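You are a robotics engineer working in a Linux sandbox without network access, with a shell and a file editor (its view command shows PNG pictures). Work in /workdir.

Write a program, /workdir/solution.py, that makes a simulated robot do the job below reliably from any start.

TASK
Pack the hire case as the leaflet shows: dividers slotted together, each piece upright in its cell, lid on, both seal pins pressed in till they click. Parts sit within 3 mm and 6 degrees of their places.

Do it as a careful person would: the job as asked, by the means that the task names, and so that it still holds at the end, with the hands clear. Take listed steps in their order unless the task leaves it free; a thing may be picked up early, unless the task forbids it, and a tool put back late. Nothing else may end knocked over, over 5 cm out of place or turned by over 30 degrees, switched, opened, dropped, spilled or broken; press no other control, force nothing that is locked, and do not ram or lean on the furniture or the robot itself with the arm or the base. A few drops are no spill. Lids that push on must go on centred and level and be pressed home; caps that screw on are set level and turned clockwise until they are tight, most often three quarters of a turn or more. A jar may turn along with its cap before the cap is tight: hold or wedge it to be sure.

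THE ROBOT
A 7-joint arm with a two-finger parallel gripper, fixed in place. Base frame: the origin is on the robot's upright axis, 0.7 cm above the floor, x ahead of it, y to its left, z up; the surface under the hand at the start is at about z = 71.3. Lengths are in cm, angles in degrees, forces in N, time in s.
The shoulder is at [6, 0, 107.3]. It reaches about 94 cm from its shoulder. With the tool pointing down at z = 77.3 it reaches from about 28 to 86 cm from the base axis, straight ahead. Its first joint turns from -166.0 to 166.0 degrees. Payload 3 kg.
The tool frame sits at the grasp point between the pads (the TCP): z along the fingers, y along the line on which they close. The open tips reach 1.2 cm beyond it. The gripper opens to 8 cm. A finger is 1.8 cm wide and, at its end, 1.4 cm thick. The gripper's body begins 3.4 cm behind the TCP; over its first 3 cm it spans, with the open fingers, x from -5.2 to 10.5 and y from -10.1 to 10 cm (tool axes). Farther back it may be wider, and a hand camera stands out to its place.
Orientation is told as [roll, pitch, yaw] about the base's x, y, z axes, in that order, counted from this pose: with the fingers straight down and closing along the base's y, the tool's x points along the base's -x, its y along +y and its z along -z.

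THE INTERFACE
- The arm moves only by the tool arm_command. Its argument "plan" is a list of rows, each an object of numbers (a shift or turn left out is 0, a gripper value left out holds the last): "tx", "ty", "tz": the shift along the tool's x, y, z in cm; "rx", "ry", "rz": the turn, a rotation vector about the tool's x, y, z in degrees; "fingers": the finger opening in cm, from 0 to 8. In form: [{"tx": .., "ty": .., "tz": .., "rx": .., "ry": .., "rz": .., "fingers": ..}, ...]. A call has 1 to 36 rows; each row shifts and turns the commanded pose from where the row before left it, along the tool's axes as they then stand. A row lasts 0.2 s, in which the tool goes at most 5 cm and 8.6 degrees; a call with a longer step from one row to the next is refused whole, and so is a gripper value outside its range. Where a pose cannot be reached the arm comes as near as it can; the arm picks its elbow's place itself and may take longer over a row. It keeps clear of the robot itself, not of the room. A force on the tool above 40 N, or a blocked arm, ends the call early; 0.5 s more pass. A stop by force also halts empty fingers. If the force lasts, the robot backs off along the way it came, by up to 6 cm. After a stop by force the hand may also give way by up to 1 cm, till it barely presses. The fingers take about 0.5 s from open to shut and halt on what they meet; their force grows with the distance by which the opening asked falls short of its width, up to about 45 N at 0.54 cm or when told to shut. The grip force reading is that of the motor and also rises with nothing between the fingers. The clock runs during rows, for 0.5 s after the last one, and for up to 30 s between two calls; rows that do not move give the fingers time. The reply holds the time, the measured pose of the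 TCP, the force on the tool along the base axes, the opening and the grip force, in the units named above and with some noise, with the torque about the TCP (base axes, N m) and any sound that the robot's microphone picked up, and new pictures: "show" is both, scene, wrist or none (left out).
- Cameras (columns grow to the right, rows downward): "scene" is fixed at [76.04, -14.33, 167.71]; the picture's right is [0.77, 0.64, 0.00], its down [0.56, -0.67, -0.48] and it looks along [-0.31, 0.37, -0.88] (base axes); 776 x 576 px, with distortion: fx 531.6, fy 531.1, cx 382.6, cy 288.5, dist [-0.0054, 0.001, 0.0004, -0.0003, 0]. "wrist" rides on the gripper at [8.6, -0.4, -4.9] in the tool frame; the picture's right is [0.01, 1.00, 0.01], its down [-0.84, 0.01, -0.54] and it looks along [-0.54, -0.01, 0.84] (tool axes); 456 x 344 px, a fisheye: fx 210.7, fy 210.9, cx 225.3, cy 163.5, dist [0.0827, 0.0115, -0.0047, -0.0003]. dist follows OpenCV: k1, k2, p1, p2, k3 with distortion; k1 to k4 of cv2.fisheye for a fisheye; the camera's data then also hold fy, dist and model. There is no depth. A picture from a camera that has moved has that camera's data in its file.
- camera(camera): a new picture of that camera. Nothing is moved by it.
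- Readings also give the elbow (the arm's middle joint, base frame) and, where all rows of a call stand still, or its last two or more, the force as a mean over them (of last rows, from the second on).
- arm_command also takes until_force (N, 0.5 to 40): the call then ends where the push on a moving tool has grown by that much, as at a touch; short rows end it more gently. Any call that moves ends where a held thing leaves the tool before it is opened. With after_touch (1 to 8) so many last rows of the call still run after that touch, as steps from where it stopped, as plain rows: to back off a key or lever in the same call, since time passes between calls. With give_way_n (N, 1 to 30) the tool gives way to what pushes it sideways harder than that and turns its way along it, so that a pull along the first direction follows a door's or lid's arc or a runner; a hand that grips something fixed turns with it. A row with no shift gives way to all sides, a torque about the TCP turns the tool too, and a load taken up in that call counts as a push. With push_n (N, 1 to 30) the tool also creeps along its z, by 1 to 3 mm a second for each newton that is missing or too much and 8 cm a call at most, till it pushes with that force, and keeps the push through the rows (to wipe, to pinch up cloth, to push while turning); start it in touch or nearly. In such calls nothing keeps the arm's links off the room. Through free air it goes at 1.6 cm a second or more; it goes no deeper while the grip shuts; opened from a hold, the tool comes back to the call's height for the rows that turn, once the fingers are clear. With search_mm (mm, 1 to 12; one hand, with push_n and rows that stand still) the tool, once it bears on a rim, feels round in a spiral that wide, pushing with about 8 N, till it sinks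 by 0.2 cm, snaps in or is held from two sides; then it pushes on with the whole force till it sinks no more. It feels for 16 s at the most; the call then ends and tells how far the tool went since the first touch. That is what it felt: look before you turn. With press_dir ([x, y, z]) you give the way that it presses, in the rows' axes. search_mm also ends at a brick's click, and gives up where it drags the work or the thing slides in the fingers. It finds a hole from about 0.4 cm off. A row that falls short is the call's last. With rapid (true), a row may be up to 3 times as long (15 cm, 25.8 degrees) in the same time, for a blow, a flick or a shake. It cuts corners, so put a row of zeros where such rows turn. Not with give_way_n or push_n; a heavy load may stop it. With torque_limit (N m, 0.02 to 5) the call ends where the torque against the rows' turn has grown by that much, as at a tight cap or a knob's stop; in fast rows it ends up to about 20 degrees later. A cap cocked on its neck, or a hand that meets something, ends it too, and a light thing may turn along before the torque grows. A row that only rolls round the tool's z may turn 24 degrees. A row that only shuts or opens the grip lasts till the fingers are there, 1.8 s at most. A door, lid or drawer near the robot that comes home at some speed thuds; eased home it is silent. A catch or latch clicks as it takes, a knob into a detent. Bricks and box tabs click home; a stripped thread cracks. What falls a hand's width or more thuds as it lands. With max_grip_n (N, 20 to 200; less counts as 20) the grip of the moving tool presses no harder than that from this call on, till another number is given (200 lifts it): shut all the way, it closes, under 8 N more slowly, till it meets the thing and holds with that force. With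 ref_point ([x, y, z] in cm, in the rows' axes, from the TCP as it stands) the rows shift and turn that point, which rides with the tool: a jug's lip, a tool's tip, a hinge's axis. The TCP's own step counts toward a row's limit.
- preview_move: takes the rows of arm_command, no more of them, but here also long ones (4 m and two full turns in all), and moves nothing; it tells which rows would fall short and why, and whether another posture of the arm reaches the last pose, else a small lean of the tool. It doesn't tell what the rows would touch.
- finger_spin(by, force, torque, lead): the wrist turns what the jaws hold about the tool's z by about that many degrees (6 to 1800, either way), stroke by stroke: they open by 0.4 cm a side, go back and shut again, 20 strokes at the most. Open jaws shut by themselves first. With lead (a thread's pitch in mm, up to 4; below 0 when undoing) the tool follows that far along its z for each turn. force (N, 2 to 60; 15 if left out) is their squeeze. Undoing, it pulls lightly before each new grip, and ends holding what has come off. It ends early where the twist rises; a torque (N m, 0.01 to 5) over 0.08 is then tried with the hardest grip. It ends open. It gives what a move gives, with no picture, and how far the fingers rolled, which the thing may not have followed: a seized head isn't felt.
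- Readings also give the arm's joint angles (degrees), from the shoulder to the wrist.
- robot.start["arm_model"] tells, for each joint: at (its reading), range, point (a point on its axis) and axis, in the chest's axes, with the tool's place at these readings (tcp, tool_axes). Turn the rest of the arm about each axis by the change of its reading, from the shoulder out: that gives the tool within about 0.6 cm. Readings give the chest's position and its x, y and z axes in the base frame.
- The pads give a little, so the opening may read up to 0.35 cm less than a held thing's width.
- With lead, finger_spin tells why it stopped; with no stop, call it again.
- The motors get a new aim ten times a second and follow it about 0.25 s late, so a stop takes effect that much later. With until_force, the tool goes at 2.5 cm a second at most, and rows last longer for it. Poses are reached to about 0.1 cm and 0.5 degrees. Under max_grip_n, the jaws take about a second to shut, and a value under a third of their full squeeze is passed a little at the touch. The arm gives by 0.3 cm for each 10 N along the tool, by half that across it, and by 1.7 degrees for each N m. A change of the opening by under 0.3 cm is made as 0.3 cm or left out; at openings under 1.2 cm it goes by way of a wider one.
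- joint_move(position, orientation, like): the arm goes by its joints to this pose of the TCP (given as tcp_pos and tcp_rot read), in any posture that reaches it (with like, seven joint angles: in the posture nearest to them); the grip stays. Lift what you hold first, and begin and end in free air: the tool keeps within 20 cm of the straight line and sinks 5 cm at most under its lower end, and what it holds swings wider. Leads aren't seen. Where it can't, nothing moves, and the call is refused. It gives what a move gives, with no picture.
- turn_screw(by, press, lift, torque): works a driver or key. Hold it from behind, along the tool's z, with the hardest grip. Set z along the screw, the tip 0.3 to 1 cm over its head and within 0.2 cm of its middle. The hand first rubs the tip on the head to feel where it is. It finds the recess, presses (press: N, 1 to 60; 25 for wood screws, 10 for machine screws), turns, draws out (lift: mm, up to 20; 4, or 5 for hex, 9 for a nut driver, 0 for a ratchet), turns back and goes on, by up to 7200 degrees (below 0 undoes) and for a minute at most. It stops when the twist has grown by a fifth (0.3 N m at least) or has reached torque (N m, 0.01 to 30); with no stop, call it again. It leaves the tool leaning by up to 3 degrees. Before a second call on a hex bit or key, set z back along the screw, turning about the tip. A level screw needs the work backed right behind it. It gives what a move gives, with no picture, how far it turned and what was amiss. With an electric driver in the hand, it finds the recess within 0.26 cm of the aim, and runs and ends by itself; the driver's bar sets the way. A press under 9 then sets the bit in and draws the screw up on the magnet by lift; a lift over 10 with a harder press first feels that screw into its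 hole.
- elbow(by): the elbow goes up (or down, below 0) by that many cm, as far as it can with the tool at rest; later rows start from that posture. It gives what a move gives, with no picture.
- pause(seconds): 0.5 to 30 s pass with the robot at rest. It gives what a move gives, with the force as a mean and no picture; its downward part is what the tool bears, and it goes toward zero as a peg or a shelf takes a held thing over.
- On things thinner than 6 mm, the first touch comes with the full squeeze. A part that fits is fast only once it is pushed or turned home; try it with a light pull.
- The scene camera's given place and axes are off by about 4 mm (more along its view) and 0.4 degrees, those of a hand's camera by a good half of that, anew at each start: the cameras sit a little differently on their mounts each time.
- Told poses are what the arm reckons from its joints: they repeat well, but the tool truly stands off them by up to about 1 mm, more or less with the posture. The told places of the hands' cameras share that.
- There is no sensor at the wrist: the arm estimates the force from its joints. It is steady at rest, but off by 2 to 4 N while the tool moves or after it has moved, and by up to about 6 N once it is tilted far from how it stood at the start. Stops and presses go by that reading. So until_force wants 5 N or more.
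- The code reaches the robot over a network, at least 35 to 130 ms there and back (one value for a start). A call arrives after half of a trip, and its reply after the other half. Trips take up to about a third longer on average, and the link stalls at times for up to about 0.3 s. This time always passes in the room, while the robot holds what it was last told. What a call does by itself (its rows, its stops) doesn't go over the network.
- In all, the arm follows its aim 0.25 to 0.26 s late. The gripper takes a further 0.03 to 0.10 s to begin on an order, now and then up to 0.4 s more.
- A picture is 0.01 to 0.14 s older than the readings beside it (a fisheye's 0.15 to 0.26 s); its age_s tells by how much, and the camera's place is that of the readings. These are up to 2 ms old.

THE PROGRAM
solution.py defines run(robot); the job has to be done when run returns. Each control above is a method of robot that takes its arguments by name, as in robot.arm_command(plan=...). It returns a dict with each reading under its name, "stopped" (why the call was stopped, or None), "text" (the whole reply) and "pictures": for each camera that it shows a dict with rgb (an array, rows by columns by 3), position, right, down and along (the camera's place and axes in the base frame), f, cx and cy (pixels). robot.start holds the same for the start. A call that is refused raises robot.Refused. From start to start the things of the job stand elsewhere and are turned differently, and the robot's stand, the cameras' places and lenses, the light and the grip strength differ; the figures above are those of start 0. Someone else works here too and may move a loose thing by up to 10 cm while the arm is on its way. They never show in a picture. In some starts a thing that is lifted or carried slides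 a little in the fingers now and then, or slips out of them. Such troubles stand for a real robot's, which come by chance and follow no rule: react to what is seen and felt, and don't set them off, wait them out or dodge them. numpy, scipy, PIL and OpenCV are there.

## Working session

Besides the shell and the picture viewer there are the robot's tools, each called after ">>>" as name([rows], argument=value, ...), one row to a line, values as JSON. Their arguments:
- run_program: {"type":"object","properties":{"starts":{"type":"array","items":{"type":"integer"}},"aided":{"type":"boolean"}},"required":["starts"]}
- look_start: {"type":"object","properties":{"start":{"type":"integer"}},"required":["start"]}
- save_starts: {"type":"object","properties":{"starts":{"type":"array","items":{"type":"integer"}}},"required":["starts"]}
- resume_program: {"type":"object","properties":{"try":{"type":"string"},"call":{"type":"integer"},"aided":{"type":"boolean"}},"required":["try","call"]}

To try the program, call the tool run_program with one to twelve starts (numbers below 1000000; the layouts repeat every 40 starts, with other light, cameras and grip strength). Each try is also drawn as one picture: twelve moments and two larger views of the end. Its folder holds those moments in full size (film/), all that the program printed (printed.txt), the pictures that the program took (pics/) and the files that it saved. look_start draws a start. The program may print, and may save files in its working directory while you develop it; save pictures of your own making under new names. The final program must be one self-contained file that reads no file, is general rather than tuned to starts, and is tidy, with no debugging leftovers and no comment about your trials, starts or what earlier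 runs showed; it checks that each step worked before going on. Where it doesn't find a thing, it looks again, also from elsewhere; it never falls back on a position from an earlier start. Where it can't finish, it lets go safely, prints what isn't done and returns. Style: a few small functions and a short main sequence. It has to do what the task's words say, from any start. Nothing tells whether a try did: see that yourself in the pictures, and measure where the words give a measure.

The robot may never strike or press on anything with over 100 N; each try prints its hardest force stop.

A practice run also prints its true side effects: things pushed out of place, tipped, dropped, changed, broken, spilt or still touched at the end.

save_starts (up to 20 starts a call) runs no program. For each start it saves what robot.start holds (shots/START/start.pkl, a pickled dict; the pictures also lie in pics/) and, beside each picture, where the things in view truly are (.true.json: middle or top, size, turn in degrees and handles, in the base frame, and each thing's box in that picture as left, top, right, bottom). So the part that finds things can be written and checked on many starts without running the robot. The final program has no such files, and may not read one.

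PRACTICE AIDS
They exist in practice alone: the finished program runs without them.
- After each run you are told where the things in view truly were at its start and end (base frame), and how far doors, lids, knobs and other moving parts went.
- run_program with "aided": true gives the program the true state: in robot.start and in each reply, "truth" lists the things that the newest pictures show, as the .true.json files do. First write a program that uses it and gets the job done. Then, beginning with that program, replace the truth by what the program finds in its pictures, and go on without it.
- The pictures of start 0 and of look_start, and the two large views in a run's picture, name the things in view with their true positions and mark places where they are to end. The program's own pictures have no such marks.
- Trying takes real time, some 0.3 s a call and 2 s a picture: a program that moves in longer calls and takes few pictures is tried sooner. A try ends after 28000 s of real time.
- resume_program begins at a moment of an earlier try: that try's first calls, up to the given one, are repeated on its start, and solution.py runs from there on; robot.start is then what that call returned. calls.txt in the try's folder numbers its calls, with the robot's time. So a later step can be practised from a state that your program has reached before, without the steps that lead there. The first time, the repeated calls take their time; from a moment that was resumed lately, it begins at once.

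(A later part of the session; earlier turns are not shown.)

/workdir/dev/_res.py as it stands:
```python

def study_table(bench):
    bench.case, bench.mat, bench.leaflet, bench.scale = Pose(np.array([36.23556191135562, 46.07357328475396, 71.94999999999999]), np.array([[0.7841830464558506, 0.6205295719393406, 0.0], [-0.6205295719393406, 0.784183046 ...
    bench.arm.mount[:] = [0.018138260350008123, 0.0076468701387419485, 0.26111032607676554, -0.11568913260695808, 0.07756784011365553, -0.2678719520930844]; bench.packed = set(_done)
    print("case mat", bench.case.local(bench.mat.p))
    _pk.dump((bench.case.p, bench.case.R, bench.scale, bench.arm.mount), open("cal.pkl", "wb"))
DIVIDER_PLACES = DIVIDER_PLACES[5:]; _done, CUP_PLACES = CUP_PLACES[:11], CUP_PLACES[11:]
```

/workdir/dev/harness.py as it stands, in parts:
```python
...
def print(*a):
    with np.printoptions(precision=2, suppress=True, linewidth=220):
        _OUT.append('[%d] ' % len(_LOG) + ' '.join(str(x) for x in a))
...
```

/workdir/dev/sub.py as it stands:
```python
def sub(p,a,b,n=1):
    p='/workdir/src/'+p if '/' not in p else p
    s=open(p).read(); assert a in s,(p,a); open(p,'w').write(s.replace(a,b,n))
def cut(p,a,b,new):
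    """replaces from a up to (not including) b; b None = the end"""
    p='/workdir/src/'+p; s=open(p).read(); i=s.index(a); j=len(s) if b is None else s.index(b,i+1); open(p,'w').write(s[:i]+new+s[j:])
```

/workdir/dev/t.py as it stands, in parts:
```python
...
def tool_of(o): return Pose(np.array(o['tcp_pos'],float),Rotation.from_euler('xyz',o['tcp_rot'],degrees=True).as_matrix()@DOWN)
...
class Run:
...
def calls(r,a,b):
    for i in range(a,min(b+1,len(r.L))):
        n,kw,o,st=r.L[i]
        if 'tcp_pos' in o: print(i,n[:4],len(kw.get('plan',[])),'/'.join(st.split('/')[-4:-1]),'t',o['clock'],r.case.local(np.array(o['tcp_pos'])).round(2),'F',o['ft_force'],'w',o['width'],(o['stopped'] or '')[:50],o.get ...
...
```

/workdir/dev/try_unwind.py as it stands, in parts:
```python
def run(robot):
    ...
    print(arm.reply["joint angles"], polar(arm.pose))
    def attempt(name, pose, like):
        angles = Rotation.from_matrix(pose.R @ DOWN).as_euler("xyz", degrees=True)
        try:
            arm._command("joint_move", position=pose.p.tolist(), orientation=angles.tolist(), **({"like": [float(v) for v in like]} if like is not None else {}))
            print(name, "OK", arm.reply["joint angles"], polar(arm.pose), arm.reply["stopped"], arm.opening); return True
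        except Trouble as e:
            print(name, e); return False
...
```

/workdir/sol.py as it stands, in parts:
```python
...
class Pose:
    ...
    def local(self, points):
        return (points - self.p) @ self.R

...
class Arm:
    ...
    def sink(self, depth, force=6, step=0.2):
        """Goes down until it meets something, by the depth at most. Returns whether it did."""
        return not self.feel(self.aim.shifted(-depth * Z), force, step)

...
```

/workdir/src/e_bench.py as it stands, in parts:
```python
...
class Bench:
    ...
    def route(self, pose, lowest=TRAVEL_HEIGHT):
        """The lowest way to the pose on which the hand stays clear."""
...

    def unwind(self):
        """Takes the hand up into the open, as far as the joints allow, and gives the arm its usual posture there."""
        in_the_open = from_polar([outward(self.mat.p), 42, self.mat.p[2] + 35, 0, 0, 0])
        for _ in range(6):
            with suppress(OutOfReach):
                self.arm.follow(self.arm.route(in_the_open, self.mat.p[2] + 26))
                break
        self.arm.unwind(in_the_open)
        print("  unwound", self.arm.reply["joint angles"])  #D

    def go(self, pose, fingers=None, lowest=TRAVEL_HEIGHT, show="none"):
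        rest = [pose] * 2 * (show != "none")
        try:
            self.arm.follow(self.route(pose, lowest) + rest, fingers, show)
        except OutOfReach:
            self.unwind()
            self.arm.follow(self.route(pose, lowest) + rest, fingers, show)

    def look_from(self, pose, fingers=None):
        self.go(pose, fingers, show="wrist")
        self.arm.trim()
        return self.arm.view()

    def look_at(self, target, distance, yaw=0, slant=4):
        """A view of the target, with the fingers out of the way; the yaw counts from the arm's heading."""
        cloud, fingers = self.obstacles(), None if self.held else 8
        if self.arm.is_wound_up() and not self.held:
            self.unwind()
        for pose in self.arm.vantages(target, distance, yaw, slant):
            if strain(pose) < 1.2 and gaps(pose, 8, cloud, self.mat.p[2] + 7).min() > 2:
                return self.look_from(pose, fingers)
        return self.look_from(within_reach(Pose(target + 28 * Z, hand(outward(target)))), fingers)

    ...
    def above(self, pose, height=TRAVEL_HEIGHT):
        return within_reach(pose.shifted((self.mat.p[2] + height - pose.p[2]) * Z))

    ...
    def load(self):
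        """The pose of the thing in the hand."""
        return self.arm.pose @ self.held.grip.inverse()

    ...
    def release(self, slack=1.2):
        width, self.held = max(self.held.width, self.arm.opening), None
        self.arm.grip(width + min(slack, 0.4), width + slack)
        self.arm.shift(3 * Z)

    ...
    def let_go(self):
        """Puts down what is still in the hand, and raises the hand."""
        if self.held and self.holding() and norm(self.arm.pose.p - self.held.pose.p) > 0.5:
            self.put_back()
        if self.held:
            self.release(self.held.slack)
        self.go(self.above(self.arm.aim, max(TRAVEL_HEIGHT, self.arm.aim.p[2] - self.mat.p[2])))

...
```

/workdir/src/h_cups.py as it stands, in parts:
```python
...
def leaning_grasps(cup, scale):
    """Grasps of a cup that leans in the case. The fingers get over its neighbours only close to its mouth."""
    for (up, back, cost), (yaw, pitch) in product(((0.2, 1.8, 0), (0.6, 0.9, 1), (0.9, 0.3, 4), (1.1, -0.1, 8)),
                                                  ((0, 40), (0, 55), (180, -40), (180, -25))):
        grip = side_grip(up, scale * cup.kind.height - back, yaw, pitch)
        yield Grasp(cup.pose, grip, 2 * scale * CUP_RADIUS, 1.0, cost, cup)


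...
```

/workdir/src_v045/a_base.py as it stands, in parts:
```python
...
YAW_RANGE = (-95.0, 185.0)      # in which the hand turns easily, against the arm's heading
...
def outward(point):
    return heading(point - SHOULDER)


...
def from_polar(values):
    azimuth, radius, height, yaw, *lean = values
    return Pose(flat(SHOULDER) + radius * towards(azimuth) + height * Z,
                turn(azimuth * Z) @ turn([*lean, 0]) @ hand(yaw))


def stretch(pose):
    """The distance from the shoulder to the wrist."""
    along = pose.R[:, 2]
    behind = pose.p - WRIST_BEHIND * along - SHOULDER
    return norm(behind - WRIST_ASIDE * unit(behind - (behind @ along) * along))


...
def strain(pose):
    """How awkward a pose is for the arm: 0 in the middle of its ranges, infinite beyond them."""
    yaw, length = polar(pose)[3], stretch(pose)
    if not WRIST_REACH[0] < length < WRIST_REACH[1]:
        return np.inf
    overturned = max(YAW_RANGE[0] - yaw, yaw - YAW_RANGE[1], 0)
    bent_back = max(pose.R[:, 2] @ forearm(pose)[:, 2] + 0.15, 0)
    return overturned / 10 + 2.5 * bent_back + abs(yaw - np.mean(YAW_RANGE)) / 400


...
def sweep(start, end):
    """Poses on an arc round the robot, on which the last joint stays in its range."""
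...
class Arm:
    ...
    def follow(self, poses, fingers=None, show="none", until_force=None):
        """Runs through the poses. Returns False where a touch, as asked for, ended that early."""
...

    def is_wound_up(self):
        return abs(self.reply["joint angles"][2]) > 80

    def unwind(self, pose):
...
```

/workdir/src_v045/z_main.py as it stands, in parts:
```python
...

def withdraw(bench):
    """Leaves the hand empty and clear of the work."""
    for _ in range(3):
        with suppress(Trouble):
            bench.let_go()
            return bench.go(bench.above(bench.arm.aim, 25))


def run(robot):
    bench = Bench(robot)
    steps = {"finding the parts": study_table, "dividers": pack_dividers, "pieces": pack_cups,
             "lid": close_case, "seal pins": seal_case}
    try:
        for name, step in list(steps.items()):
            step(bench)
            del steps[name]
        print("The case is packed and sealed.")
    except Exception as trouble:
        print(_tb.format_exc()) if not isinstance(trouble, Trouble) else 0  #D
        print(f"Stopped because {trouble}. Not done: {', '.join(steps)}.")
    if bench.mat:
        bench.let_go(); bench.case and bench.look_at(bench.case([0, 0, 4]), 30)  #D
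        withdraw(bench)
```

```bash
cd /workdir && python3 - <<'EOF'
exec(open('/workdir/dev/sub.py').read())
cut('e_bench.py','    def unwind(self):','    def go(self','''    def unwind(self):
        """Takes the hand up into the open, as far as the joints allow, and gives the arm its usual posture there.

        A wrist that has turned over finds the way only with the fingers pointing outward.
        """
        arm, height = self.arm, self.mat.p[2] + 35
        in_the_open = from_polar([outward(self.mat.p), 42, height, 0, 0, 0])
        for _ in range(6):
            with suppress(OutOfReach):
                arm.follow(arm.route(in_the_open, height - 9))
                break
        for yaw in (30, 60, 0):
            with suppress(Trouble):
                print("  unwinding", self.arm.reply["joint angles"])  #D
                return arm.unwind(in_the_open)
            with suppress(OutOfReach):
                arm.follow(sweep(arm.aim, from_polar([outward(arm.aim.p), 62, height, yaw, 0, -60])), until_force=10)
        arm.unwind(in_the_open)

''')
sub('e_bench.py','''        if self.arm.is_wound_up() and not self.held:
            self.unwind()
''','')
sub('e_bench.py','''    def look_from(self, pose, fingers=None):
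''','''    def look_from(self, pose, fingers=None):
        if self.arm.is_wound_up(pose) and not self.held:
            self.unwind()
''')
sub('a_base.py','''    def is_wound_up(self):
        return abs(self.reply["joint angles"][2]) > 80
''','''    def is_wound_up(self, pose):
        """Whether the upper arm is twisted too far to go to the pose; folding the elbow twists it further."""
        return abs(self.reply["joint angles"][2]) > (30 if stretch(pose) < 28 else 80)
''')
sub('a_base.py','''    return overturned / 10 + 2.5 * bent_back + abs(yaw - np.mean(YAW_RANGE)) / 400''','''    folded = max(26 - length, 0)
    return overturned / 10 + 2.5 * bent_back + folded / 3 + abs(yaw - np.mean(YAW_RANGE)) / 400''')
s=open('/workdir/dev/try_unwind.py').read()
open('/workdir/dev/try_unwind.py','w').write(s[:s.index("    def attempt")]+'''    bench.unwind(); print(arm.reply["joint angles"], arm.opening)
''')
EOF
grep -n "look_from" src/*.py | cut -c1-150; cat > /tmp/v.py <<'EOF'
exec(open('/workdir/dev/td.py').read())
from collections import Counter
C=Counter();D=Counter();E=Counter(); n=0
for p in sorted(glob.glob('/workdir/runs/04[12]*')+glob.glob('/workdir/runs/038*')):
    L=pickle.load(open(p+'/log.pkl','rb')); n+=1; q=0
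    for l in L:
        if 'tcp_pos' not in l[2]: continue
        st=l[3].split('/'); s=stretch(tool_of(l[2]))
        if 'look_from' in st and l[2]['pictures']:
            k=[x for x in st if not x.startswith('look_') and x not in ('go','follow','<listcomp>')][-1]
            if s<23: C[k]+=1
            if s<28 and abs(q)>30: D[k]+=1
        elif 'close_on' in st and s<25: E[[x for x in st if x.startswith(('bring','secure','cup_is','pin_is','divider_is','lid_is'))][-1]]+=1
        q=l[2]['joint angles'][2]
print(n,C,D,E,sep='\n')
EOF
dev/mk.sh dev/_res.py dev/_calls.py dev/try_unwind.py dev/harness.py; python3 /tmp/v.py
```

```text
src/e_bench.py:161:    def look_from(self, pose, fingers=None):
src/e_bench.py:173:                return self.look_from(pose, fingers)
src/e_bench.py:174:        return self.look_from(within_reach(Pose(target + 28 * Z, hand(outward(target)))), fingers)
src/g_dividers.py:252:    bench.track_case([bench.look_from(Pose(bench.case([0, 0, 17]), bench.at(x, y, 0, yaw).R @ grip.R))])
src/h_cups.py:176:    view = bench.look_from(bench.above(grasp.pose, height), fingers=grasp.opening)
src/i_lid.py:21:    views.append(bench.look_from(bench.above(grasp.pose, 15), fingers=8))
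src/j_pins.py:85:    view = bench.look_from(within_reach(grasp.pose.shifted(8 * Z)), fingers=grasp.opening)
36
Counter({'_command': 41})
Counter({'_command': 50})
Counter({'bring_cup': 11, 'bring_pin': 1})
```

>>> resume_program(try="047_start119", call=592, aided=true)

```text
start 119: the program ran to its end; ended at 1679 s after 25 calls; force stops 0; side effects: hc pot1 is still touched; picture: runs/050_start119/film.png
truly, at the start (base frame, cm): long divider middle [5.5, 55.8, 73.8], turned 141.0 degrees; long divider middle [7.1, 57.8, 73.8], turned 141.0 degrees; short divider middle [0.6, 49.8, 73.8], turned 141.0 degrees; short divider middle [2.2, 51.8, 73.8], turned 141.0 degrees; short divider middle [3.9, 53.8, 73.8], turned 141.0 degrees; shot glass middle [67.3, 6.2, 74.3], turned 66.0 degrees; shot glass middle [31.6, 21.4, 74.7], turned 118.0 degrees; shot glass middle [70.9, 36.9, 74.6], turned -40.0 degrees; shot glass middle [77.2, 31.4, 74.6], turned 154.0 degrees; votive glass middle [69.2, 19.6, 74.2], turned 19.0 degrees; votive glass middle [30.2, 34.2, 74.8], turned 126.0 degrees; votive glass middle [50.2, 14.8, 74.8], turned 77.0 degrees; votive glass middle [60.7, 44.1, 74.6], turned 4.0 degrees; sauce pot middle [59.8, 25.0, 74.7], turned -22.0 degrees; sauce pot middle [38.5, 15.5, 74.4], turned -125.0 degrees; sauce pot middle [61.9, 30.6, 74.7], turned 114.0 degrees
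truly, at the end (base frame, cm): long divider middle [38.3, 48.3, 74.2], turned 141.0 degrees; long divider middle [34.5, 43.8, 74.2], turned 141.0 degrees; short divider middle [31.8, 49.8, 74.2], turned 49.0 degrees; short divider middle [41.0, 42.3, 74.2], turned 49.0 degrees; short divider middle [36.4, 46.0, 74.2], turned 49.0 degrees; shot glass middle [35.0, 39.6, 75.3], turned -168.0 degrees; shot glass middle [30.4, 43.3, 75.3], turned 123.0 degrees; shot glass middle [37.8, 52.6, 75.3], turned -18.0 degrees; shot glass middle [42.5, 48.9, 75.3], turned 168.0 degrees; votive glass middle [29.5, 51.7, 75.2], turned 56.0 degrees; votive glass middle [43.4, 40.4, 75.2], turned 153.0 degrees; votive glass middle [34.2, 47.8, 75.2], turned 114.0 degrees; votive glass middle [38.8, 44.2, 75.2], turned -12.0 degrees; sauce pot middle [25.8, 46.9, 75.1], turned 0.0 degrees; sauce pot middle [56.2, 27.0, 101.4], turned -134.0 degrees; sauce pot middle [33.1, 56.2, 75.1], turned 135.0 degrees
File "solution.py", line 387, in unwind
    self._command("joint_move", position=pose.p.tolist(), orientation=angles.tolist(),
    ~~~~~~~~~~~~~^^^^^^^^^^^^^^^^^^^^^^^^^^^^^^^^^^^^^^^^^^^^^^^^^^^^^^^^^^^^^^^^^^^^^
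                  like=[float(outward(pose.p)), 0, 0, 110, 0, 70, 0])
                  ^^^^^^^^^^^^^^^^^^^^^^^^^^^^^^^^^^^^^^^^^^^^^^^^^^^
  File "solution.py", line 324, in _command
    raise Trouble(str(refusal)) from refusal
<run_path>.Trouble: it found no way there; nothing moved

cpu 0 calls 22 pics 1
```

```bash
cd /workdir && cut -c1-200 runs/050*/out.txt | head -30
```

```text
[1] case mat [-2.9  -4.44  0.  ]
[13] [161.3, -15.2, -129.0, 132.6, 162.5, -32.6, -209.5] [28.07 37.27 90.08 46.59  2.65 -6.08]
[19]   unwinding [150.5, -12.2, -117.8, 134.3, 163.4, -32.6, -209.9]
[20]   unwinding [164.2, -2.3, -125.6, 128.5, 124.5, -9.6, -153.2]
[21]   unwinding [163.6, -2.4, -124.9, 128.1, 123.8, -9.5, -153.7]
Traceback (most recent call last):
  File "solution.py", line 322, in _command
    self._read(getattr(self.robot, name)(**arguments))
               ~~~~~~~~~~~~~~~~~~~~~~~~~^^^^^^^^^^^^^
  File "solution.py", line 2465, in call
    o = getattr(s._r, name)(**kw)
Refused: it found no way there; nothing moved

The above exception was the direct cause of the following exception:

Traceback (most recent call last):
  File "solution.py", line 2474, in run
    _run(_Spy(robot))
    ~~~~^^^^^^^^^^^^^
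  File "solution.py", line 2447, in run
    bench.unwind(); print(arm.reply["joint angles"], arm.opening)
    ~~~~~~~~~~~~^^
  File "solution.py", line 1282, in unwind
    arm.unwind(in_the_open)
    ~~~~~~~~~~^^^^^^^^^^^^^
```

```bash
cd /workdir && python3 - <<'EOF'
exec(open('/workdir/dev/sub.py').read())
old=open('/workdir/src_v045/e_bench.py').read()
cut('e_bench.py','    def unwind(self):','    def go(self',old[old.index('    def unwind(self):'):old.index('    def go(self')])
cut('z_main.py','def withdraw','def run','''def withdraw(bench):
    """Leaves the hand empty and clear of the work. What it can't put back, it sets down where it is."""
    for attempt in range(5):
        with suppress(Trouble):
            if attempt > 1 and bench.held and bench.arm.sink(bench.load().p[2] - bench.mat.p[2] + 2, 8, 0.5):
                bench.release()
            bench.let_go()
            return bench.go(bench.above(bench.arm.aim, 25))


''')
sub('z_main.py','''        bench.let_go(); bench.case and bench.look_at(bench.case([0, 0, 4]), 30)  #D
''','')
EOF
dev/mk.sh dev/harness.py; python3 dev/final.py; sed -n '/    def put_aside/,/    def press/p' src/e_bench.py; awk '{n=substr($1,2)+0; if(n>=490&&n<=512) print}' runs/047_start119/out.txt | cut -c1-170; grep -h "aside" runs/047_*/out.txt | cut -c1-100; cat > /tmp/v.py <<'EOF'
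exec(open('/workdir/dev/td.py').read())
r=Run('047_start81'); calls(r,707,711)
i=max(j for j in r.idx if j<710); j=min(j for j in r.idx if j>713)
for k in (i,)+tuple([x for x in r.idx if x>711][:8]): print(k,[(r.case.local(np.array(t['centre'])).round(1).tolist(),t['tilt']) for t in r.L[k][2]['truth'] if t['name'].startswith('shot') and r.case.local(np.array(t['centre']))[0]>14])
EOF
python3 /tmp/v.py | cut -c1-170
```

```text
unused var differs {'zoom'}
unused var feature {'shown'}
2382 lines; over 120: 0 prints: 2
    def put_aside(self, then):
        """Sets the thing in the hand down where there is room for one of the next grasps, in their frame's attitude."""
        def hindrance(pose):
            return min(strain(pose), 10) + 10 * (gaps(pose, held.opening, cloud, self.mat.p[2])[2] < 0.1)

        held, cloud = replace(self.held, slack=1.6), self.obstacles()
        places = [(spot @ then[0].frame, cost) for spot, cost in self.free_spots(cloud)]
        places = [(at, cost + hindrance(at @ held.grip)) for at, cost in places]
        grasps = [replace(grasp, frame=at, cost=grasp.cost + cost) for at, cost in places for grasp in then]
        place = self.choose(grasps, 2).frame
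        self.tried.pop()
        turns = {by: Pose(place.p, turn(by * Z) @ place.R) for by in range(-180, 180, 15)}
        self.held = self.choose([replace(held, frame=at, cost=abs(by) / 15) for by, at in turns.items()], 0.1, -1)
        print("  aside", self.case.local(self.held.frame.p), polar(self.held.pose).round())  #D
        place = self.held.frame
        self.lift()
        self.let_go()
        return place

    def press(self, spot, proud, force):
[490]   perched [-8.99 -5.2   5.2 ] 48 0.79 0.61
[493] pin [-13.59 -17.79   0.99] 95 90 0.8
[495] pin [  4.73 -18.79   0.91] -89 91 0.88
[497] sauce pot [-6.76 -5.17  3.19] 48 grasp [  52. -109.    1.   -4.] 1.0 relook [0.01 0.07] 0.6
[502]   aside [ 32.63 -15.19   0.  ] [ 17.  49.  77.  35. -28.  41.]
[507]   down [-0.02 -0.14  0.15] [-0.26  0.16 -0.01] 4.3
[316]   aside [ 28.18 -14.84   0.  ] [ 13.  52.  76. -56.  41.  28.]
[391]   aside [ 32.1  -14.86   0.  ] [  9.  55.  77. 157.  14.  32.]
[615]   aside [ 28.21 -14.9    0.  ] [ 13.  52.  75.  33. -33.  50.]
[502]   aside [ 32.63 -15.19   0.  ] [ 17.  49.  77.  35. -28.  41.]
[57]   aside [ 16.71 -14.97   0.97] [37. 53. 75. 12. -1.  2.]
[377]   aside [-14.38 -14.6    0.  ] [ 71.  55.  79.  68. -47.  19.]
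[57]   aside [ 16.5  -14.94   0.97] [38. 53. 75. 12. -0.  0.]
[518]   aside [ 31.66 -14.41   0.  ] [ 22.  59.  79. 177.   2.  50.]
[640]   aside [ 27.77 -14.37   0.  ] [ 25.  56.  79.  54.  29. -20.]
[813]   aside [ 27.76 -14.43   0.  ] [ 26.  57.  79.  23. -26.  60.]
708 arm_ 19 look_from/go/follow t 2283.2 [26.28 -2.01 12.95] F [0.2, -2.2, 0.9] w 7.1   P
709 arm_ 12 lower/feel/follow t 2286.2 [26.28 -1.96  7.37] F [-0.4, -2.0, 1.7] w 7.1   
710 arm_ 7 lower/feel/follow t 2287.7 [26.33 -1.87  6.96] F [0.8, -1.1, 2.4] w 7.1 stopped in row 4: the force on the tool changed by  
711 arm_ 4 let_go/go/follow t 2289.1 [26.29 -2.03 14.94] F [1.2, -0.9, 1.7] w 7.1   
708 [([26.5, -2.0, 2.9], 0), ([29.9, 14.1, 2.4], 0)]
712 [([24.0, -8.1, 2.9], 0), ([29.9, 14.1, 2.4], 0)]
713 [([24.0, -8.1, 2.9], 0), ([29.9, 14.1, 2.4], 0)]
714 [([24.0, -8.1, 2.9], 0), ([29.9, 14.1, 2.4], 0)]
715 [([24.0, -8.1, 2.9], 0), ([29.9, 14.1, 2.4], 0)]
716 [([24.0, -8.1, 2.9], 0), ([29.9, 14.1, 2.4], 0)]
717 [([24.0, -8.1, 2.9], 0), ([29.9, 14.1, 2.4], 0)]
718 [([24.0, -8.1, 2.9], 0), ([29.9, 14.1, 2.4], 0)]
719 [([24.0, -8.1, 2.9], 0), ([29.9, 14.1, 2.4], 0)]
```

```bash
cd /workdir && python3 - <<'EOF'
exec(open('/workdir/dev/sub.py').read())
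sub('h_cups.py','((0, 40), (0, 55), (180, -40), (180, -25))','((0, 54), (180, -45), (180, -30))')
EOF
dev/mk.sh dev/harness.py; python3 dev/final.py; rm -rf src_v050; cp -r src src_v050; df -h /workdir | tail -1
```

```text
unused var differs {'zoom'}
unused var feature {'shown'}
2382 lines; over 120: 0 prints: 2
/dev/vda        252G   11G   72G  13% /
```

>>> run_program(starts=[122,123,124,125,126,127,128,129,130,131,132,133], aided=true)

```text
start 122: the program ran to its end; ended at 1342 s after 542 calls; force stops 0; side effects: none; picture: runs/051_start122/film.png
truly, at the start (base frame, cm): long divider middle [17.8, 44.6, 74.3], turned 130.0 degrees; long divider middle [19.8, 46.3, 74.3], turned 130.0 degrees; short divider middle [13.6, 38.6, 74.3], turned 133.0 degrees; short divider middle [13.9, 41.3, 74.3], turned 130.0 degrees; short divider middle [15.8, 43.0, 74.3], turned 130.0 degrees; shot glass middle [44.8, 7.0, 75.3], turned -14.0 degrees; shot glass middle [59.5, 35.4, 75.0], turned -49.0 degrees; shot glass middle [67.1, 26.5, 75.0], turned -80.0 degrees; shot glass middle [69.3, 2.4, 75.3], turned 77.0 degrees; votive glass middle [45.6, -5.7, 75.0], turned -16.0 degrees; votive glass middle [61.6, 16.2, 75.2], turned -75.0 degrees; votive glass middle [37.6, 7.3, 75.2], turned -137.0 degrees; votive glass middle [76.3, -2.7, 74.7], turned 136.0 degrees; sauce pot middle [58.1, -16.2, 74.6], turned 156.0 degrees; sauce pot middle [61.0, 0.0, 75.1], turned 82.0 degrees; sauce pot middle [80.1, 10.8, 74.9], turned -31.0 degrees
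truly, at the end (base frame, cm): long divider middle [44.0, 27.0, 74.7], turned 130.0 degrees; long divider middle [48.5, 30.8, 74.7], turned 130.0 degrees; short divider middle [50.1, 24.4, 74.7], turned 40.0 degrees; short divider middle [42.5, 33.5, 74.7], turned 40.0 degrees; short divider middle [46.2, 28.9, 74.7], turned 40.0 degrees; shot glass middle [52.8, 30.4, 75.7], turned 12.0 degrees; shot glass middle [43.6, 22.7, 75.7], turned -25.0 degrees; shot glass middle [39.8, 27.2, 75.7], turned -55.0 degrees; shot glass middle [48.9, 35.0, 75.7], turned 117.0 degrees; votive glass middle [40.6, 35.7, 75.6], turned 39.0 degrees; votive glass middle [44.3, 31.2, 75.6], turned -35.0 degrees; votive glass middle [51.9, 22.1, 75.6], turned -97.0 degrees; votive glass middle [48.2, 26.7, 75.6], turned -117.0 degrees; sauce pot middle [56.5, 25.9, 75.5], turned -133.0 degrees; sauce pot middle [36.0, 31.8, 75.5], turned 152.0 degrees; sauce pot middle [45.1, 39.6, 75.5], turned -5.0 degrees
cpu 64 calls 543 pics 162

start 123: the program ran to its end; ended at 1208 s after 494 calls; force stops 0; side effects: none; picture: runs/051_start123/film.png
truly, at the start (base frame, cm): long divider middle [9.3, 52.1, 74.0], turned 136.0 degrees; long divider middle [11.2, 54.0, 74.0], turned 136.0 degrees; short divider middle [3.7, 46.3, 74.0], turned 136.0 degrees; short divider middle [5.5, 48.2, 74.0], turned 136.0 degrees; short divider middle [7.4, 50.1, 74.0], turned 136.0 degrees; shot glass middle [43.4, 14.4, 75.1], turned -24.0 degrees; shot glass middle [54.1, 23.2, 75.1], turned 179.0 degrees; shot glass middle [55.6, -0.3, 75.1], turned 34.0 degrees; shot glass middle [53.9, 13.0, 75.1], turned -144.0 degrees; votive glass middle [60.9, 22.1, 75.0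], turned 119.0 degrees; votive glass middle [51.0, -0.5, 75.0], turned -123.0 degrees; votive glass middle [59.0, 36.7, 75.0], turned 39.0 degrees; votive glass middle [60.0, 29.0, 75.0], turned -19.0 degrees; sauce pot middle [50.1, 5.5, 74.9], turned -20.0 degrees; sauce pot middle [66.6, 4.5, 74.7], turned 42.0 degrees; sauce pot middle [31.9, 21.1, 74.9], turned 5.0 degrees
truly, at the end (base frame, cm): long divider middle [42.5, 40.9, 74.4], turned 136.0 degrees; long divider middle [38.2, 36.4, 74.4], turned 136.0 degrees; short divider middle [40.3, 38.7, 74.4], turned 45.0 degrees; short divider middle [35.9, 43.0, 74.4], turned 45.0 degrees; short divider middle [44.7, 34.3, 74.4], turned 46.0 degrees; shot glass middle [33.7, 36.4, 75.5], turned -25.0 degrees; shot glass middle [46.9, 40.9, 75.5], turned -166.0 degrees; shot glass middle [38.1, 32.0, 75.5], turned 47.0 degrees; shot glass middle [42.5, 45.2, 75.5], turned -113.0 degrees; votive glass middle [42.5, 36.4, 75.4], turned 180.0 degrees; votive glass middle [47.0, 32.1, 75.4], turned -2.0 degrees; votive glass middle [38.2, 40.8, 75.4], turned 85.0 degrees; votive glass middle [33.6, 45.0, 75.4], turned -4.0 degrees; sauce pot middle [29.3, 40.7, 75.3], turned 24.0 degrees; sauce pot middle [42.7, 27.7, 75.3], turned 178.0 degrees; sauce pot middle [51.4, 36.6, 75.3], turned 6.0 degrees
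cpu 57 calls 495 pics 148

start 124: the program ran to its end; ended at 1458 s after 595 calls; force stops 0; side effects: none; picture: runs/051_start124/film.png
truly, at the start (base frame, cm): long divider middle [16.2, 61.5, 74.4], turned 137.0 degrees; long divider middle [18.7, 63.7, 74.4], turned 136.0 degrees; short divider middle [11.7, 56.4, 74.4], turned 136.0 degrees; short divider middle [13.5, 58.2, 74.4], turned 136.0 degrees; short divider middle [15.4, 58.9, 74.4], turned 136.0 degrees; shot glass middle [57.9, 13.0, 75.4], turned 19.0 degrees; shot glass middle [62.8, 6.5, 74.9], turned 54.0 degrees; shot glass middle [68.1, 31.7, 75.4], turned -29.0 degrees; shot glass middle [54.9, 61.0, 74.9], turned 2.0 degrees; votive glass middle [45.6, 23.6, 75.3], turned 108.0 degrees; votive glass middle [58.4, 26.9, 75.3], turned 11.0 degrees; votive glass middle [80.1, 36.8, 75.1], turned -59.0 degrees; votive glass middle [77.3, 21.0, 74.8], turned -164.0 degrees; sauce pot middle [51.6, 18.7, 75.3], turned 84.0 degrees; sauce pot middle [43.1, 32.4, 75.3], turned -112.0 degrees; sauce pot middle [63.8, 38.1, 75.3], turned -45.0 degrees
truly, at the end (base frame, cm): long divider middle [44.2, 47.3, 74.8], turned 137.0 degrees; long divider middle [48.2, 51.6, 74.8], turned 137.0 degrees; short divider middle [46.2, 49.5, 74.8], turned 47.0 degrees; short divider middle [42.0, 53.5, 74.8], turned 46.0 degrees; short divider middle [50.4, 45.5, 74.8], turned 47.0 degrees; shot glass middle [40.1, 47.2, 75.8], turned 35.0 degrees; shot glass middle [44.2, 43.1, 75.8], turned 101.0 degrees; shot glass middle [48.0, 55.7, 75.8], turned -12.0 degrees; shot glass middle [52.3, 51.7, 75.8], turned 3.0 degrees; votive glass middle [48.3, 47.5, 75.7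], turned 109.0 degrees; votive glass middle [44.1, 51.5, 75.7], turned 25.0 degrees; votive glass middle [52.6, 43.4, 75.7], turned -117.0 degrees; votive glass middle [39.7, 55.4, 75.7], turned -133.0 degrees; sauce pot middle [48.5, 39.1, 75.6], turned 116.0 degrees; sauce pot middle [35.8, 51.3, 75.6], turned -111.0 degrees; sauce pot middle [56.6, 47.7, 75.6], turned -28.0 degrees
cpu 65 calls 596 pics 186

start 125: the program ran to its end; ended at 1583 s after 651 calls; force stops 0; side effects: none; picture: runs/051_start125/film.png
truly, at the start (base frame, cm): long divider middle [17.5, 59.8, 74.5], turned 136.0 degrees; long divider middle [19.3, 61.7, 74.5], turned 136.0 degrees; short divider middle [13.8, 52.0, 74.5], turned 130.0 degrees; short divider middle [13.9, 56.0, 74.5], turned -50.0 degrees; short divider middle [14.9, 59.2, 74.5], turned 133.0 degrees; shot glass middle [63.1, 34.7, 75.6], turned -172.0 degrees; shot glass middle [41.4, 25.1, 75.6], turned 41.0 degrees; shot glass middle [69.4, 42.7, 75.6], turned -135.0 degrees; shot glass middle [77.9, 17.7, 75.0], turned 139.0 degrees; votive glass middle [28.9, 36.2, 75.5], turned 45.0 degrees; votive glass middle [65.9, 24.5, 75.5], turned -29.0 degrees; votive glass middle [74.3, 36.5, 75.5], turned 157.0 degrees; votive glass middle [84.1, 28.1, 75.5], turned -85.0 degrees; sauce pot middle [66.0, 9.1, 75.4], turned 144.0 degrees; sauce pot middle [68.8, 17.6, 75.4], turned -39.0 degrees; sauce pot middle [74.3, 23.1, 75.4], turned 67.0 degrees
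truly, at the end (base frame, cm): long divider middle [45.4, 44.8, 74.9], turned 136.0 degrees; long divider middle [49.5, 49.1, 74.9], turned 136.0 degrees; short divider middle [43.1, 51.2, 74.9], turned 46.0 degrees; short divider middle [51.8, 42.8, 74.9], turned -134.0 degrees; short divider middle [47.5, 46.9, 74.9], turned 46.0 degrees; shot glass middle [41.1, 44.6, 75.9], turned -156.0 degrees; shot glass middle [53.9, 49.1, 75.9], turned 58.0 degrees; shot glass middle [49.5, 53.3, 75.9], turned -119.0 degrees; shot glass middle [45.4, 40.4, 75.9], turned 141.0 degrees; votive glass middle [45.3, 49.1, 75.8], turned 31.0 degrees; votive glass middle [49.7, 44.8, 75.8], turned -43.0 degrees; votive glass middle [41.0, 53.1, 75.8], turned 174.0 degrees; votive glass middle [53.9, 40.7, 75.8], turned -59.0 degrees; sauce pot middle [49.8, 36.3, 75.8], turned 175.0 degrees; sauce pot middle [45.0, 57.5, 75.8], turned -8.0 degrees; sauce pot middle [36.8, 48.8, 75.8], turned 99.0 degrees
cpu 89 calls 652 pics 204

start 126: the program ran to its end; ended at 1866 s after 676 calls; force stops 0; side effects: none; picture: runs/051_start126/film.png
truly, at the start (base frame, cm): long divider middle [7.5, 49.3, 74.0], turned 138.0 degrees; long divider middle [9.3, 51.3, 74.0], turned 138.0 degrees; short divider middle [0.7, 43.0, 74.0], turned 137.0 degrees; short divider middle [3.9, 45.3, 74.0], turned 138.0 degrees; short divider middle [5.7, 47.3, 74.0], turned 138.0 degrees; shot glass middle [41.4, 4.0, 74.8], turned -110.0 degrees; shot glass middle [55.4, 5.9, 75.1], turned -141.0 degrees; shot glass middle [70.3, 21.8, 75.1], turned 105.0 degrees; shot glass middle [58.5, 30.4, 75.1], turned 174.0 degrees; votive glass middle [59.6, -3.6, 74.7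], turned 58.0 degrees; votive glass middle [29.3, 19.8, 75.0], turned 11.0 degrees; votive glass middle [68.7, 10.3, 75.0], turned -4.0 degrees; votive glass middle [36.9, 13.7, 75.0], turned 72.0 degrees; sauce pot middle [70.1, 28.9, 74.6], turned -170.0 degrees; sauce pot middle [48.2, -1.7, 74.7], turned 64.0 degrees; sauce pot middle [54.9, 21.9, 74.9], turned -122.0 degrees
truly, at the end (base frame, cm): long divider middle [37.2, 35.0, 74.4], turned 139.0 degrees; long divider middle [41.2, 39.6, 74.4], turned 139.0 degrees; short divider middle [39.2, 37.3, 74.4], turned 49.0 degrees; short divider middle [34.6, 41.3, 74.4], turned 49.0 degrees; short divider middle [43.9, 33.3, 74.4], turned 49.0 degrees; shot glass middle [37.6, 30.6, 75.5], turned -92.0 degrees; shot glass middle [32.9, 34.6, 75.5], turned -93.0 degrees; shot glass middle [45.7, 39.8, 75.5], turned 139.0 degrees; shot glass middle [41.0, 44.0, 75.5], turned -167.0 degrees; votive glass middle [46.2, 31.1, 75.4], turned -180.0 degrees; votive glass middle [41.7, 35.2, 75.4], turned 39.0 degrees; votive glass middle [36.9, 39.3, 75.4], turned 89.0 degrees; votive glass middle [32.3, 43.4, 75.4], turned 91.0 degrees; sauce pot middle [50.3, 35.9, 75.3], turned -152.0 degrees; sauce pot middle [36.4, 48.0, 75.3], turned -154.0 degrees; sauce pot middle [28.2, 38.7, 75.3], turned -104.0 degrees
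cpu 94 calls 677 pics 256

start 127: the program ran to its end; ended at 1200 s after 488 calls; force stops 0; side effects: none; picture: runs/051_start127/film.png
truly, at the start (base frame, cm): long divider middle [21.1, 47.0, 73.7], turned 131.0 degrees; long divider middle [24.5, 47.5, 73.7], turned 138.0 degrees; short divider middle [14.5, 42.6, 73.7], turned 131.0 degrees; short divider middle [17.2, 43.6, 73.7], turned 131.0 degrees; short divider middle [17.8, 46.3, 73.7], turned 135.0 degrees; shot glass middle [58.9, -9.2, 74.8], turned 27.0 degrees; shot glass middle [39.0, 14.4, 74.8], turned -95.0 degrees; shot glass middle [63.7, 17.3, 74.8], turned -55.0 degrees; shot glass middle [73.6, 27.5, 74.5], turned -119.0 degrees; votive glass middle [69.5, 3.9, 74.7], turned -163.0 degrees; votive glass middle [82.8, 9.4, 74.7], turned -173.0 degrees; votive glass middle [50.1, 5.1, 74.7], turned -59.0 degrees; votive glass middle [76.9, 5.5, 74.7], turned -146.0 degrees; sauce pot middle [59.0, 6.6, 74.6], turned 38.0 degrees; sauce pot middle [71.3, -5.6, 74.3], turned 39.0 degrees; sauce pot middle [73.5, 16.2, 74.6], turned -69.0 degrees
truly, at the end (base frame, cm): long divider middle [52.5, 33.6, 74.1], turned 131.0 degrees; long divider middle [48.0, 29.6, 74.1], turned 131.0 degrees; short divider middle [50.3, 31.6, 74.1], turned 41.0 degrees; short divider middle [46.3, 36.1, 74.1], turned 41.0 degrees; short divider middle [54.2, 27.1, 74.1], turned 41.0 degrees; shot glass middle [52.9, 37.8, 75.2], turned 82.0 degrees; shot glass middle [56.9, 33.2, 75.2], turned -84.0 degrees; shot glass middle [47.5, 25.3, 75.2], turned -28.0 degrees; shot glass middle [43.7, 29.7, 75.2], turned -93.0 degrees; votive glass middle [44.3, 38.4, 75.1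], turned -122.0 degrees; votive glass middle [56.3, 24.6, 75.1], turned -132.0 degrees; votive glass middle [52.3, 29.2, 75.1], turned -18.0 degrees; votive glass middle [48.3, 33.9, 75.1], turned -106.0 degrees; sauce pot middle [39.8, 34.4, 75.0], turned 79.0 degrees; sauce pot middle [51.7, 20.7, 75.0], turned 140.0 degrees; sauce pot middle [48.9, 42.4, 75.0], turned -43.0 degrees
cpu 56 calls 489 pics 147

start 128: the program ran to its end; ended at 1447 s after 576 calls; force stops 0; side effects: none; picture: runs/051_start128/film.png
truly, at the start (base frame, cm): long divider middle [16.3, 61.4, 75.1], turned 141.0 degrees; long divider middle [17.9, 63.3, 75.1], turned 141.0 degrees; short divider middle [11.7, 55.5, 75.1], turned 141.0 degrees; short divider middle [13.2, 57.4, 75.1], turned 141.0 degrees; short divider middle [14.8, 59.4, 75.1], turned 141.0 degrees; shot glass middle [82.1, 41.5, 75.9], turned 156.0 degrees; shot glass middle [57.2, 36.5, 76.2], turned -169.0 degrees; shot glass middle [52.5, 30.8, 76.2], turned 18.0 degrees; shot glass middle [65.8, 44.2, 76.2], turned -33.0 degrees; votive glass middle [56.5, 19.2, 76.1], turned -96.0 degrees; votive glass middle [72.8, 17.0, 75.5], turned -58.0 degrees; votive glass middle [72.7, 34.1, 76.1], turned -106.0 degrees; votive glass middle [87.0, 35.1, 75.5], turned -166.0 degrees; sauce pot middle [65.9, 9.4, 75.4], turned -100.0 degrees; sauce pot middle [61.3, 29.3, 76.0], turned 73.0 degrees; sauce pot middle [74.9, 27.9, 76.0], turned 35.0 degrees
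truly, at the end (base frame, cm): long divider middle [44.7, 49.6, 75.5], turned 142.0 degrees; long divider middle [48.2, 54.1, 75.5], turned 142.0 degrees; short divider middle [46.4, 51.9, 75.5], turned 52.0 degrees; short divider middle [41.9, 55.4, 75.5], turned 52.0 degrees; short divider middle [51.0, 48.3, 75.5], turned 52.0 degrees; shot glass middle [45.1, 45.6, 76.5], turned 59.0 degrees; shot glass middle [52.3, 54.5, 76.5], turned -147.0 degrees; shot glass middle [47.7, 58.1, 76.5], turned 40.0 degrees; shot glass middle [40.6, 49.1, 76.5], turned -12.0 degrees; votive glass middle [48.8, 50.1, 76.4], turned -59.0 degrees; votive glass middle [39.6, 57.2, 76.4], turned -21.0 degrees; votive glass middle [44.2, 53.7, 76.4], turned -84.0 degrees; votive glass middle [53.2, 46.6, 76.4], turned 112.0 degrees; sauce pot middle [56.9, 51.0, 76.4], turned -61.0 degrees; sauce pot middle [43.2, 61.8, 76.4], turned 94.0 degrees; sauce pot middle [36.1, 52.7, 76.4], turned 73.0 degrees
cpu 68 calls 577 pics 166

start 129: the program ran to its end; ended at 1409 s after 549 calls; force stops 0; side effects: none; picture: runs/051_start129/film.png
truly, at the start (base frame, cm): long divider middle [25.9, 57.0, 73.7], turned 139.0 degrees; long divider middle [27.5, 59.0, 73.7], turned 139.0 degrees; short divider middle [19.2, 51.5, 73.7], turned -29.0 degrees; short divider middle [22.5, 53.2, 73.7], turned 139.0 degrees; short divider middle [23.3, 56.7, 73.7], turned 136.0 degrees; shot glass middle [67.1, 14.6, 74.8], turned -169.0 degrees; shot glass middle [80.5, 24.1, 74.8], turned 109.0 degrees; shot glass middle [61.0, 10.8, 74.5], turned 131.0 degrees; shot glass middle [66.7, 55.4, 74.5], turned 122.0 degrees; votive glass middle [71.7, 9.2,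 74.7], turned 46.0 degrees; votive glass middle [73.9, 37.7, 74.7], turned 61.0 degrees; votive glass middle [54.7, 16.4, 74.4], turned 41.0 degrees; votive glass middle [71.4, 24.3, 74.7], turned 158.0 degrees; sauce pot middle [53.6, 27.9, 74.6], turned 167.0 degrees; sauce pot middle [45.2, 35.9, 74.6], turned -49.0 degrees; sauce pot middle [85.5, 15.4, 74.0], turned -51.0 degrees
truly, at the end (base frame, cm): long divider middle [54.1, 43.5, 74.1], turned 139.0 degrees; long divider middle [58.0, 48.0, 74.1], turned 139.0 degrees; short divider middle [56.1, 45.8, 74.1], turned -131.0 degrees; short divider middle [60.5, 41.9, 74.1], turned 49.0 degrees; short divider middle [51.7, 49.7, 74.1], turned 48.0 degrees; shot glass middle [50.0, 43.2, 75.2], turned -165.0 degrees; shot glass middle [57.9, 52.0, 75.2], turned 143.0 degrees; shot glass middle [62.4, 48.2, 75.2], turned 162.0 degrees; shot glass middle [54.4, 39.3, 75.2], turned 35.0 degrees; votive glass middle [58.3, 43.7, 75.1], turned 50.0 degrees; votive glass middle [49.4, 51.6, 75.1], turned 80.0 degrees; votive glass middle [53.9, 47.7, 75.1], turned 60.0 degrees; votive glass middle [62.9, 39.8, 75.1], turned 147.0 degrees; sauce pot middle [53.3, 56.1, 75.0], turned -175.0 degrees; sauce pot middle [66.8, 44.3, 75.0], turned -46.0 degrees; sauce pot middle [58.9, 35.4, 75.0], turned -2.0 degrees
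cpu 67 calls 550 pics 173

start 130: the program ran to its end; ended at 1420 s after 565 calls; force stops 0; side effects: none; picture: runs/051_start130/film.png
truly, at the start (base frame, cm): long divider middle [20.4, 48.9, 74.0], turned 138.0 degrees; long divider middle [21.3, 50.5, 74.0], turned 138.0 degrees; short divider middle [14.2, 42.5, 74.0], turned 138.0 degrees; short divider middle [16.0, 44.5, 74.0], turned 138.0 degrees; short divider middle [17.7, 46.5, 74.0], turned 138.0 degrees; shot glass middle [66.5, 10.1, 75.1], turned 67.0 degrees; shot glass middle [62.6, 16.4, 75.1], turned 167.0 degrees; shot glass middle [83.8, 19.6, 75.1], turned -19.0 degrees; shot glass middle [60.3, 48.4, 74.8], turned -98.0 degrees; votive glass middle [52.8, 7.8, 75.0], turned -138.0 degrees; votive glass middle [65.8, 1.4, 75.0], turned 179.0 degrees; votive glass middle [73.2, 8.2, 75.0], turned -58.0 degrees; votive glass middle [68.3, 22.4, 75.0], turned 57.0 degrees; sauce pot middle [69.5, -2.5, 74.9], turned 162.0 degrees; sauce pot middle [81.8, 6.9, 74.7], turned -53.0 degrees; sauce pot middle [76.0, 33.3, 74.7], turned -26.0 degrees
truly, at the end (base frame, cm): long divider middle [49.1, 34.2, 74.4], turned 138.0 degrees; long divider middle [53.2, 38.8, 74.4], turned 138.0 degrees; short divider middle [51.1, 36.6, 74.4], turned 48.0 degrees; short divider middle [46.5, 40.7, 74.4], turned 48.0 degrees; short divider middle [55.7, 32.4, 74.4], turned 48.0 degrees; shot glass middle [44.6, 34.0, 75.5], turned 100.0 degrees; shot glass middle [57.6, 39.2, 75.5], turned -175.0 degrees; shot glass middle [49.3, 29.9, 75.5], turned 14.0 degrees; shot glass middle [53.0, 43.3, 75.5], turned -96.0 degrees; votive glass middle [48.8, 38.5, 75.4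], turned -108.0 degrees; votive glass middle [58.1, 30.3, 75.4], turned 163.0 degrees; votive glass middle [53.4, 34.5, 75.4], turned 4.0 degrees; votive glass middle [44.2, 42.6, 75.4], turned 90.0 degrees; sauce pot middle [48.3, 47.4, 75.3], turned -150.0 degrees; sauce pot middle [53.9, 25.7, 75.3], turned 40.0 degrees; sauce pot middle [40.1, 38.1, 75.3], turned -7.0 degrees
cpu 69 calls 566 pics 165

start 131: the program ran to its end; ended at 1539 s after 585 calls; force stops 0; side effects: none; picture: runs/051_start131/film.png
truly, at the start (base frame, cm): long divider middle [0.0, 69.1, 75.4], turned 130.0 degrees; long divider middle [2.4, 70.2, 75.4], turned 136.0 degrees; short divider middle [-6.9, 62.9, 75.4], turned 135.0 degrees; short divider middle [-3.1, 64.4, 75.4], turned -38.0 degrees; short divider middle [-1.3, 66.3, 75.4], turned 136.0 degrees; shot glass middle [7.3, 48.5, 76.5], turned -28.0 degrees; shot glass middle [26.4, 32.4, 76.5], turned -114.0 degrees; shot glass middle [58.6, 21.9, 76.2], turned 69.0 degrees; shot glass middle [64.7, 35.5, 76.5], turned -144.0 degrees; votive glass middle [33.8, 28.2, 76.4], turned -80.0 degrees; votive glass middle [48.2, 44.1, 76.4], turned -127.0 degrees; votive glass middle [50.2, 19.9, 76.4], turned -112.0 degrees; votive glass middle [59.7, 31.8, 76.4], turned 85.0 degrees; sauce pot middle [53.7, 47.4, 76.3], turned 31.0 degrees; sauce pot middle [41.1, 14.2, 76.1], turned 24.0 degrees; sauce pot middle [62.3, 42.6, 76.3], turned 14.0 degrees
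truly, at the end (base frame, cm): long divider middle [33.6, 57.4, 75.8], turned 137.0 degrees; long divider middle [29.4, 52.9, 75.8], turned 137.0 degrees; short divider middle [31.4, 55.1, 75.8], turned 47.0 degrees; short divider middle [27.0, 59.4, 75.8], turned -133.0 degrees; short divider middle [36.0, 50.9, 75.8], turned 47.0 degrees; shot glass middle [37.9, 57.5, 76.9], turned -70.0 degrees; shot glass middle [25.0, 52.7, 76.9], turned -126.0 degrees; shot glass middle [29.4, 48.4, 76.9], turned -169.0 degrees; shot glass middle [33.4, 61.7, 76.9], turned -127.0 degrees; votive glass middle [24.6, 61.4, 76.8], turned -77.0 degrees; votive glass middle [38.3, 48.8, 76.8], turned -110.0 degrees; votive glass middle [33.7, 53.0, 76.8], turned -81.0 degrees; votive glass middle [29.2, 57.3, 76.8], turned 102.0 degrees; sauce pot middle [28.9, 66.0, 76.7], turned 33.0 degrees; sauce pot middle [34.1, 44.2, 76.7], turned 57.0 degrees; sauce pot middle [20.5, 56.8, 76.7], turned 31.0 degrees
cpu 69 calls 586 pics 186

start 132: the program ran to its end; ended at 1586 s after 588 calls; force stops 0; side effects: none; picture: runs/051_start132/film.png
truly, at the start (base frame, cm): long divider middle [30.5, 53.8, 73.7], turned 132.0 degrees; long divider middle [32.5, 54.8, 73.7], turned 129.0 degrees; short divider middle [23.9, 49.9, 73.7], turned -52.0 degrees; short divider middle [26.6, 50.3, 73.7], turned 132.0 degrees; short divider middle [29.0, 50.9, 73.7], turned 129.0 degrees; shot glass middle [88.0, 28.9, 74.6], turned -138.0 degrees; shot glass middle [77.0, 5.5, 74.8], turned 114.0 degrees; shot glass middle [89.7, 20.3, 74.8], turned -114.0 degrees; shot glass middle [81.8, 15.6, 74.8], turned 160.0 degrees; votive glass middle [85.7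, 9.1, 74.7], turned -144.0 degrees; votive glass middle [43.5, 27.1, 74.7], turned 25.0 degrees; votive glass middle [70.5, 12.1, 74.7], turned -149.0 degrees; votive glass middle [72.8, 22.8, 74.7], turned 110.0 degrees; sauce pot middle [53.4, 15.4, 74.6], turned -5.0 degrees; sauce pot middle [65.8, 7.1, 74.6], turned -76.0 degrees; sauce pot middle [62.5, 13.1, 74.6], turned 150.0 degrees
truly, at the end (base frame, cm): long divider middle [62.2, 40.4, 74.1], turned 132.0 degrees; long divider middle [57.8, 36.3, 74.1], turned 132.0 degrees; short divider middle [60.0, 38.4, 74.1], turned -138.0 degrees; short divider middle [56.0, 42.9, 74.1], turned 43.0 degrees; short divider middle [64.1, 33.9, 74.1], turned 43.0 degrees; shot glass middle [57.5, 32.1, 75.2], turned -141.0 degrees; shot glass middle [66.6, 40.2, 75.2], turned 155.0 degrees; shot glass middle [53.4, 36.6, 75.2], turned -70.0 degrees; shot glass middle [62.5, 44.7, 75.2], turned -172.0 degrees; votive glass middle [66.1, 31.6, 75.1], turned -131.0 degrees; votive glass middle [53.8, 45.1, 75.1], turned 38.0 degrees; votive glass middle [62.0, 36.2, 75.1], turned -121.0 degrees; votive glass middle [58.0, 40.6, 75.1], turned 123.0 degrees; sauce pot middle [70.7, 35.7, 75.0], turned 20.0 degrees; sauce pot middle [61.6, 27.5, 75.0], turned -33.0 degrees; sauce pot middle [49.3, 40.9, 75.0], turned 161.0 degrees
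cpu 82 calls 589 pics 200

start 133: the program ran to its end; ended at 1421 s after 577 calls; force stops 0; side effects: none; picture: runs/051_start133/film.png
truly, at the start (base frame, cm): long divider middle [12.5, 67.1, 73.5], turned 140.0 degrees; long divider middle [14.1, 69.1, 73.5], turned 140.0 degrees; short divider middle [7.5, 61.3, 73.5], turned 140.0 degrees; short divider middle [9.2, 63.2, 73.5], turned 140.0 degrees; short divider middle [10.8, 65.2, 73.5], turned 140.0 degrees; shot glass middle [60.4, 21.7, 74.6], turned -47.0 degrees; shot glass middle [32.5, 35.8, 74.3], turned 94.0 degrees; shot glass middle [45.9, 72.7, 74.3], turned -108.0 degrees; shot glass middle [54.4, 30.2, 74.6], turned 50.0 degrees; votive glass middle [68.1, 21.2, 73.9], turned -135.0 degrees; votive glass middle [76.2, 46.8, 74.2], turned 5.0 degrees; votive glass middle [66.2, 40.4, 74.5], turned 158.0 degrees; votive glass middle [58.4, 62.0, 74.2], turned 41.0 degrees; sauce pot middle [41.6, 32.0, 74.4], turned -6.0 degrees; sauce pot middle [62.1, 14.5, 73.8], turned 134.0 degrees; sauce pot middle [65.3, 56.2, 74.1], turned 90.0 degrees
truly, at the end (base frame, cm): long divider middle [40.8, 54.1, 73.9], turned 140.0 degrees; long divider middle [44.6, 58.5, 73.9], turned 140.0 degrees; short divider middle [42.7, 56.3, 73.9], turned 50.0 degrees; short divider middle [38.2, 60.1, 73.9], turned 50.0 degrees; short divider middle [47.1, 52.6, 73.9], turned 50.0 degrees; shot glass middle [36.7, 53.7, 74.9], turned -13.0 degrees; shot glass middle [48.9, 58.9, 74.9], turned 83.0 degrees; shot glass middle [41.2, 49.9, 74.9], turned 136.0 degrees; shot glass middle [44.3, 62.6, 74.9], turned 72.0 degrees; votive glass middle [35.9, 61.9, 74.8],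 turned -91.0 degrees; votive glass middle [49.4, 50.6, 74.8], turned 28.0 degrees; votive glass middle [40.6, 58.2, 74.8], turned 148.0 degrees; votive glass middle [45.0, 54.4, 74.8], turned 46.0 degrees; sauce pot middle [53.4, 55.1, 74.8], turned -1.0 degrees; sauce pot middle [39.9, 66.5, 74.8], turned 168.0 degrees; sauce pot middle [45.7, 46.1, 74.8], turned -159.0 degrees
cpu 57 calls 578 pics 166
```

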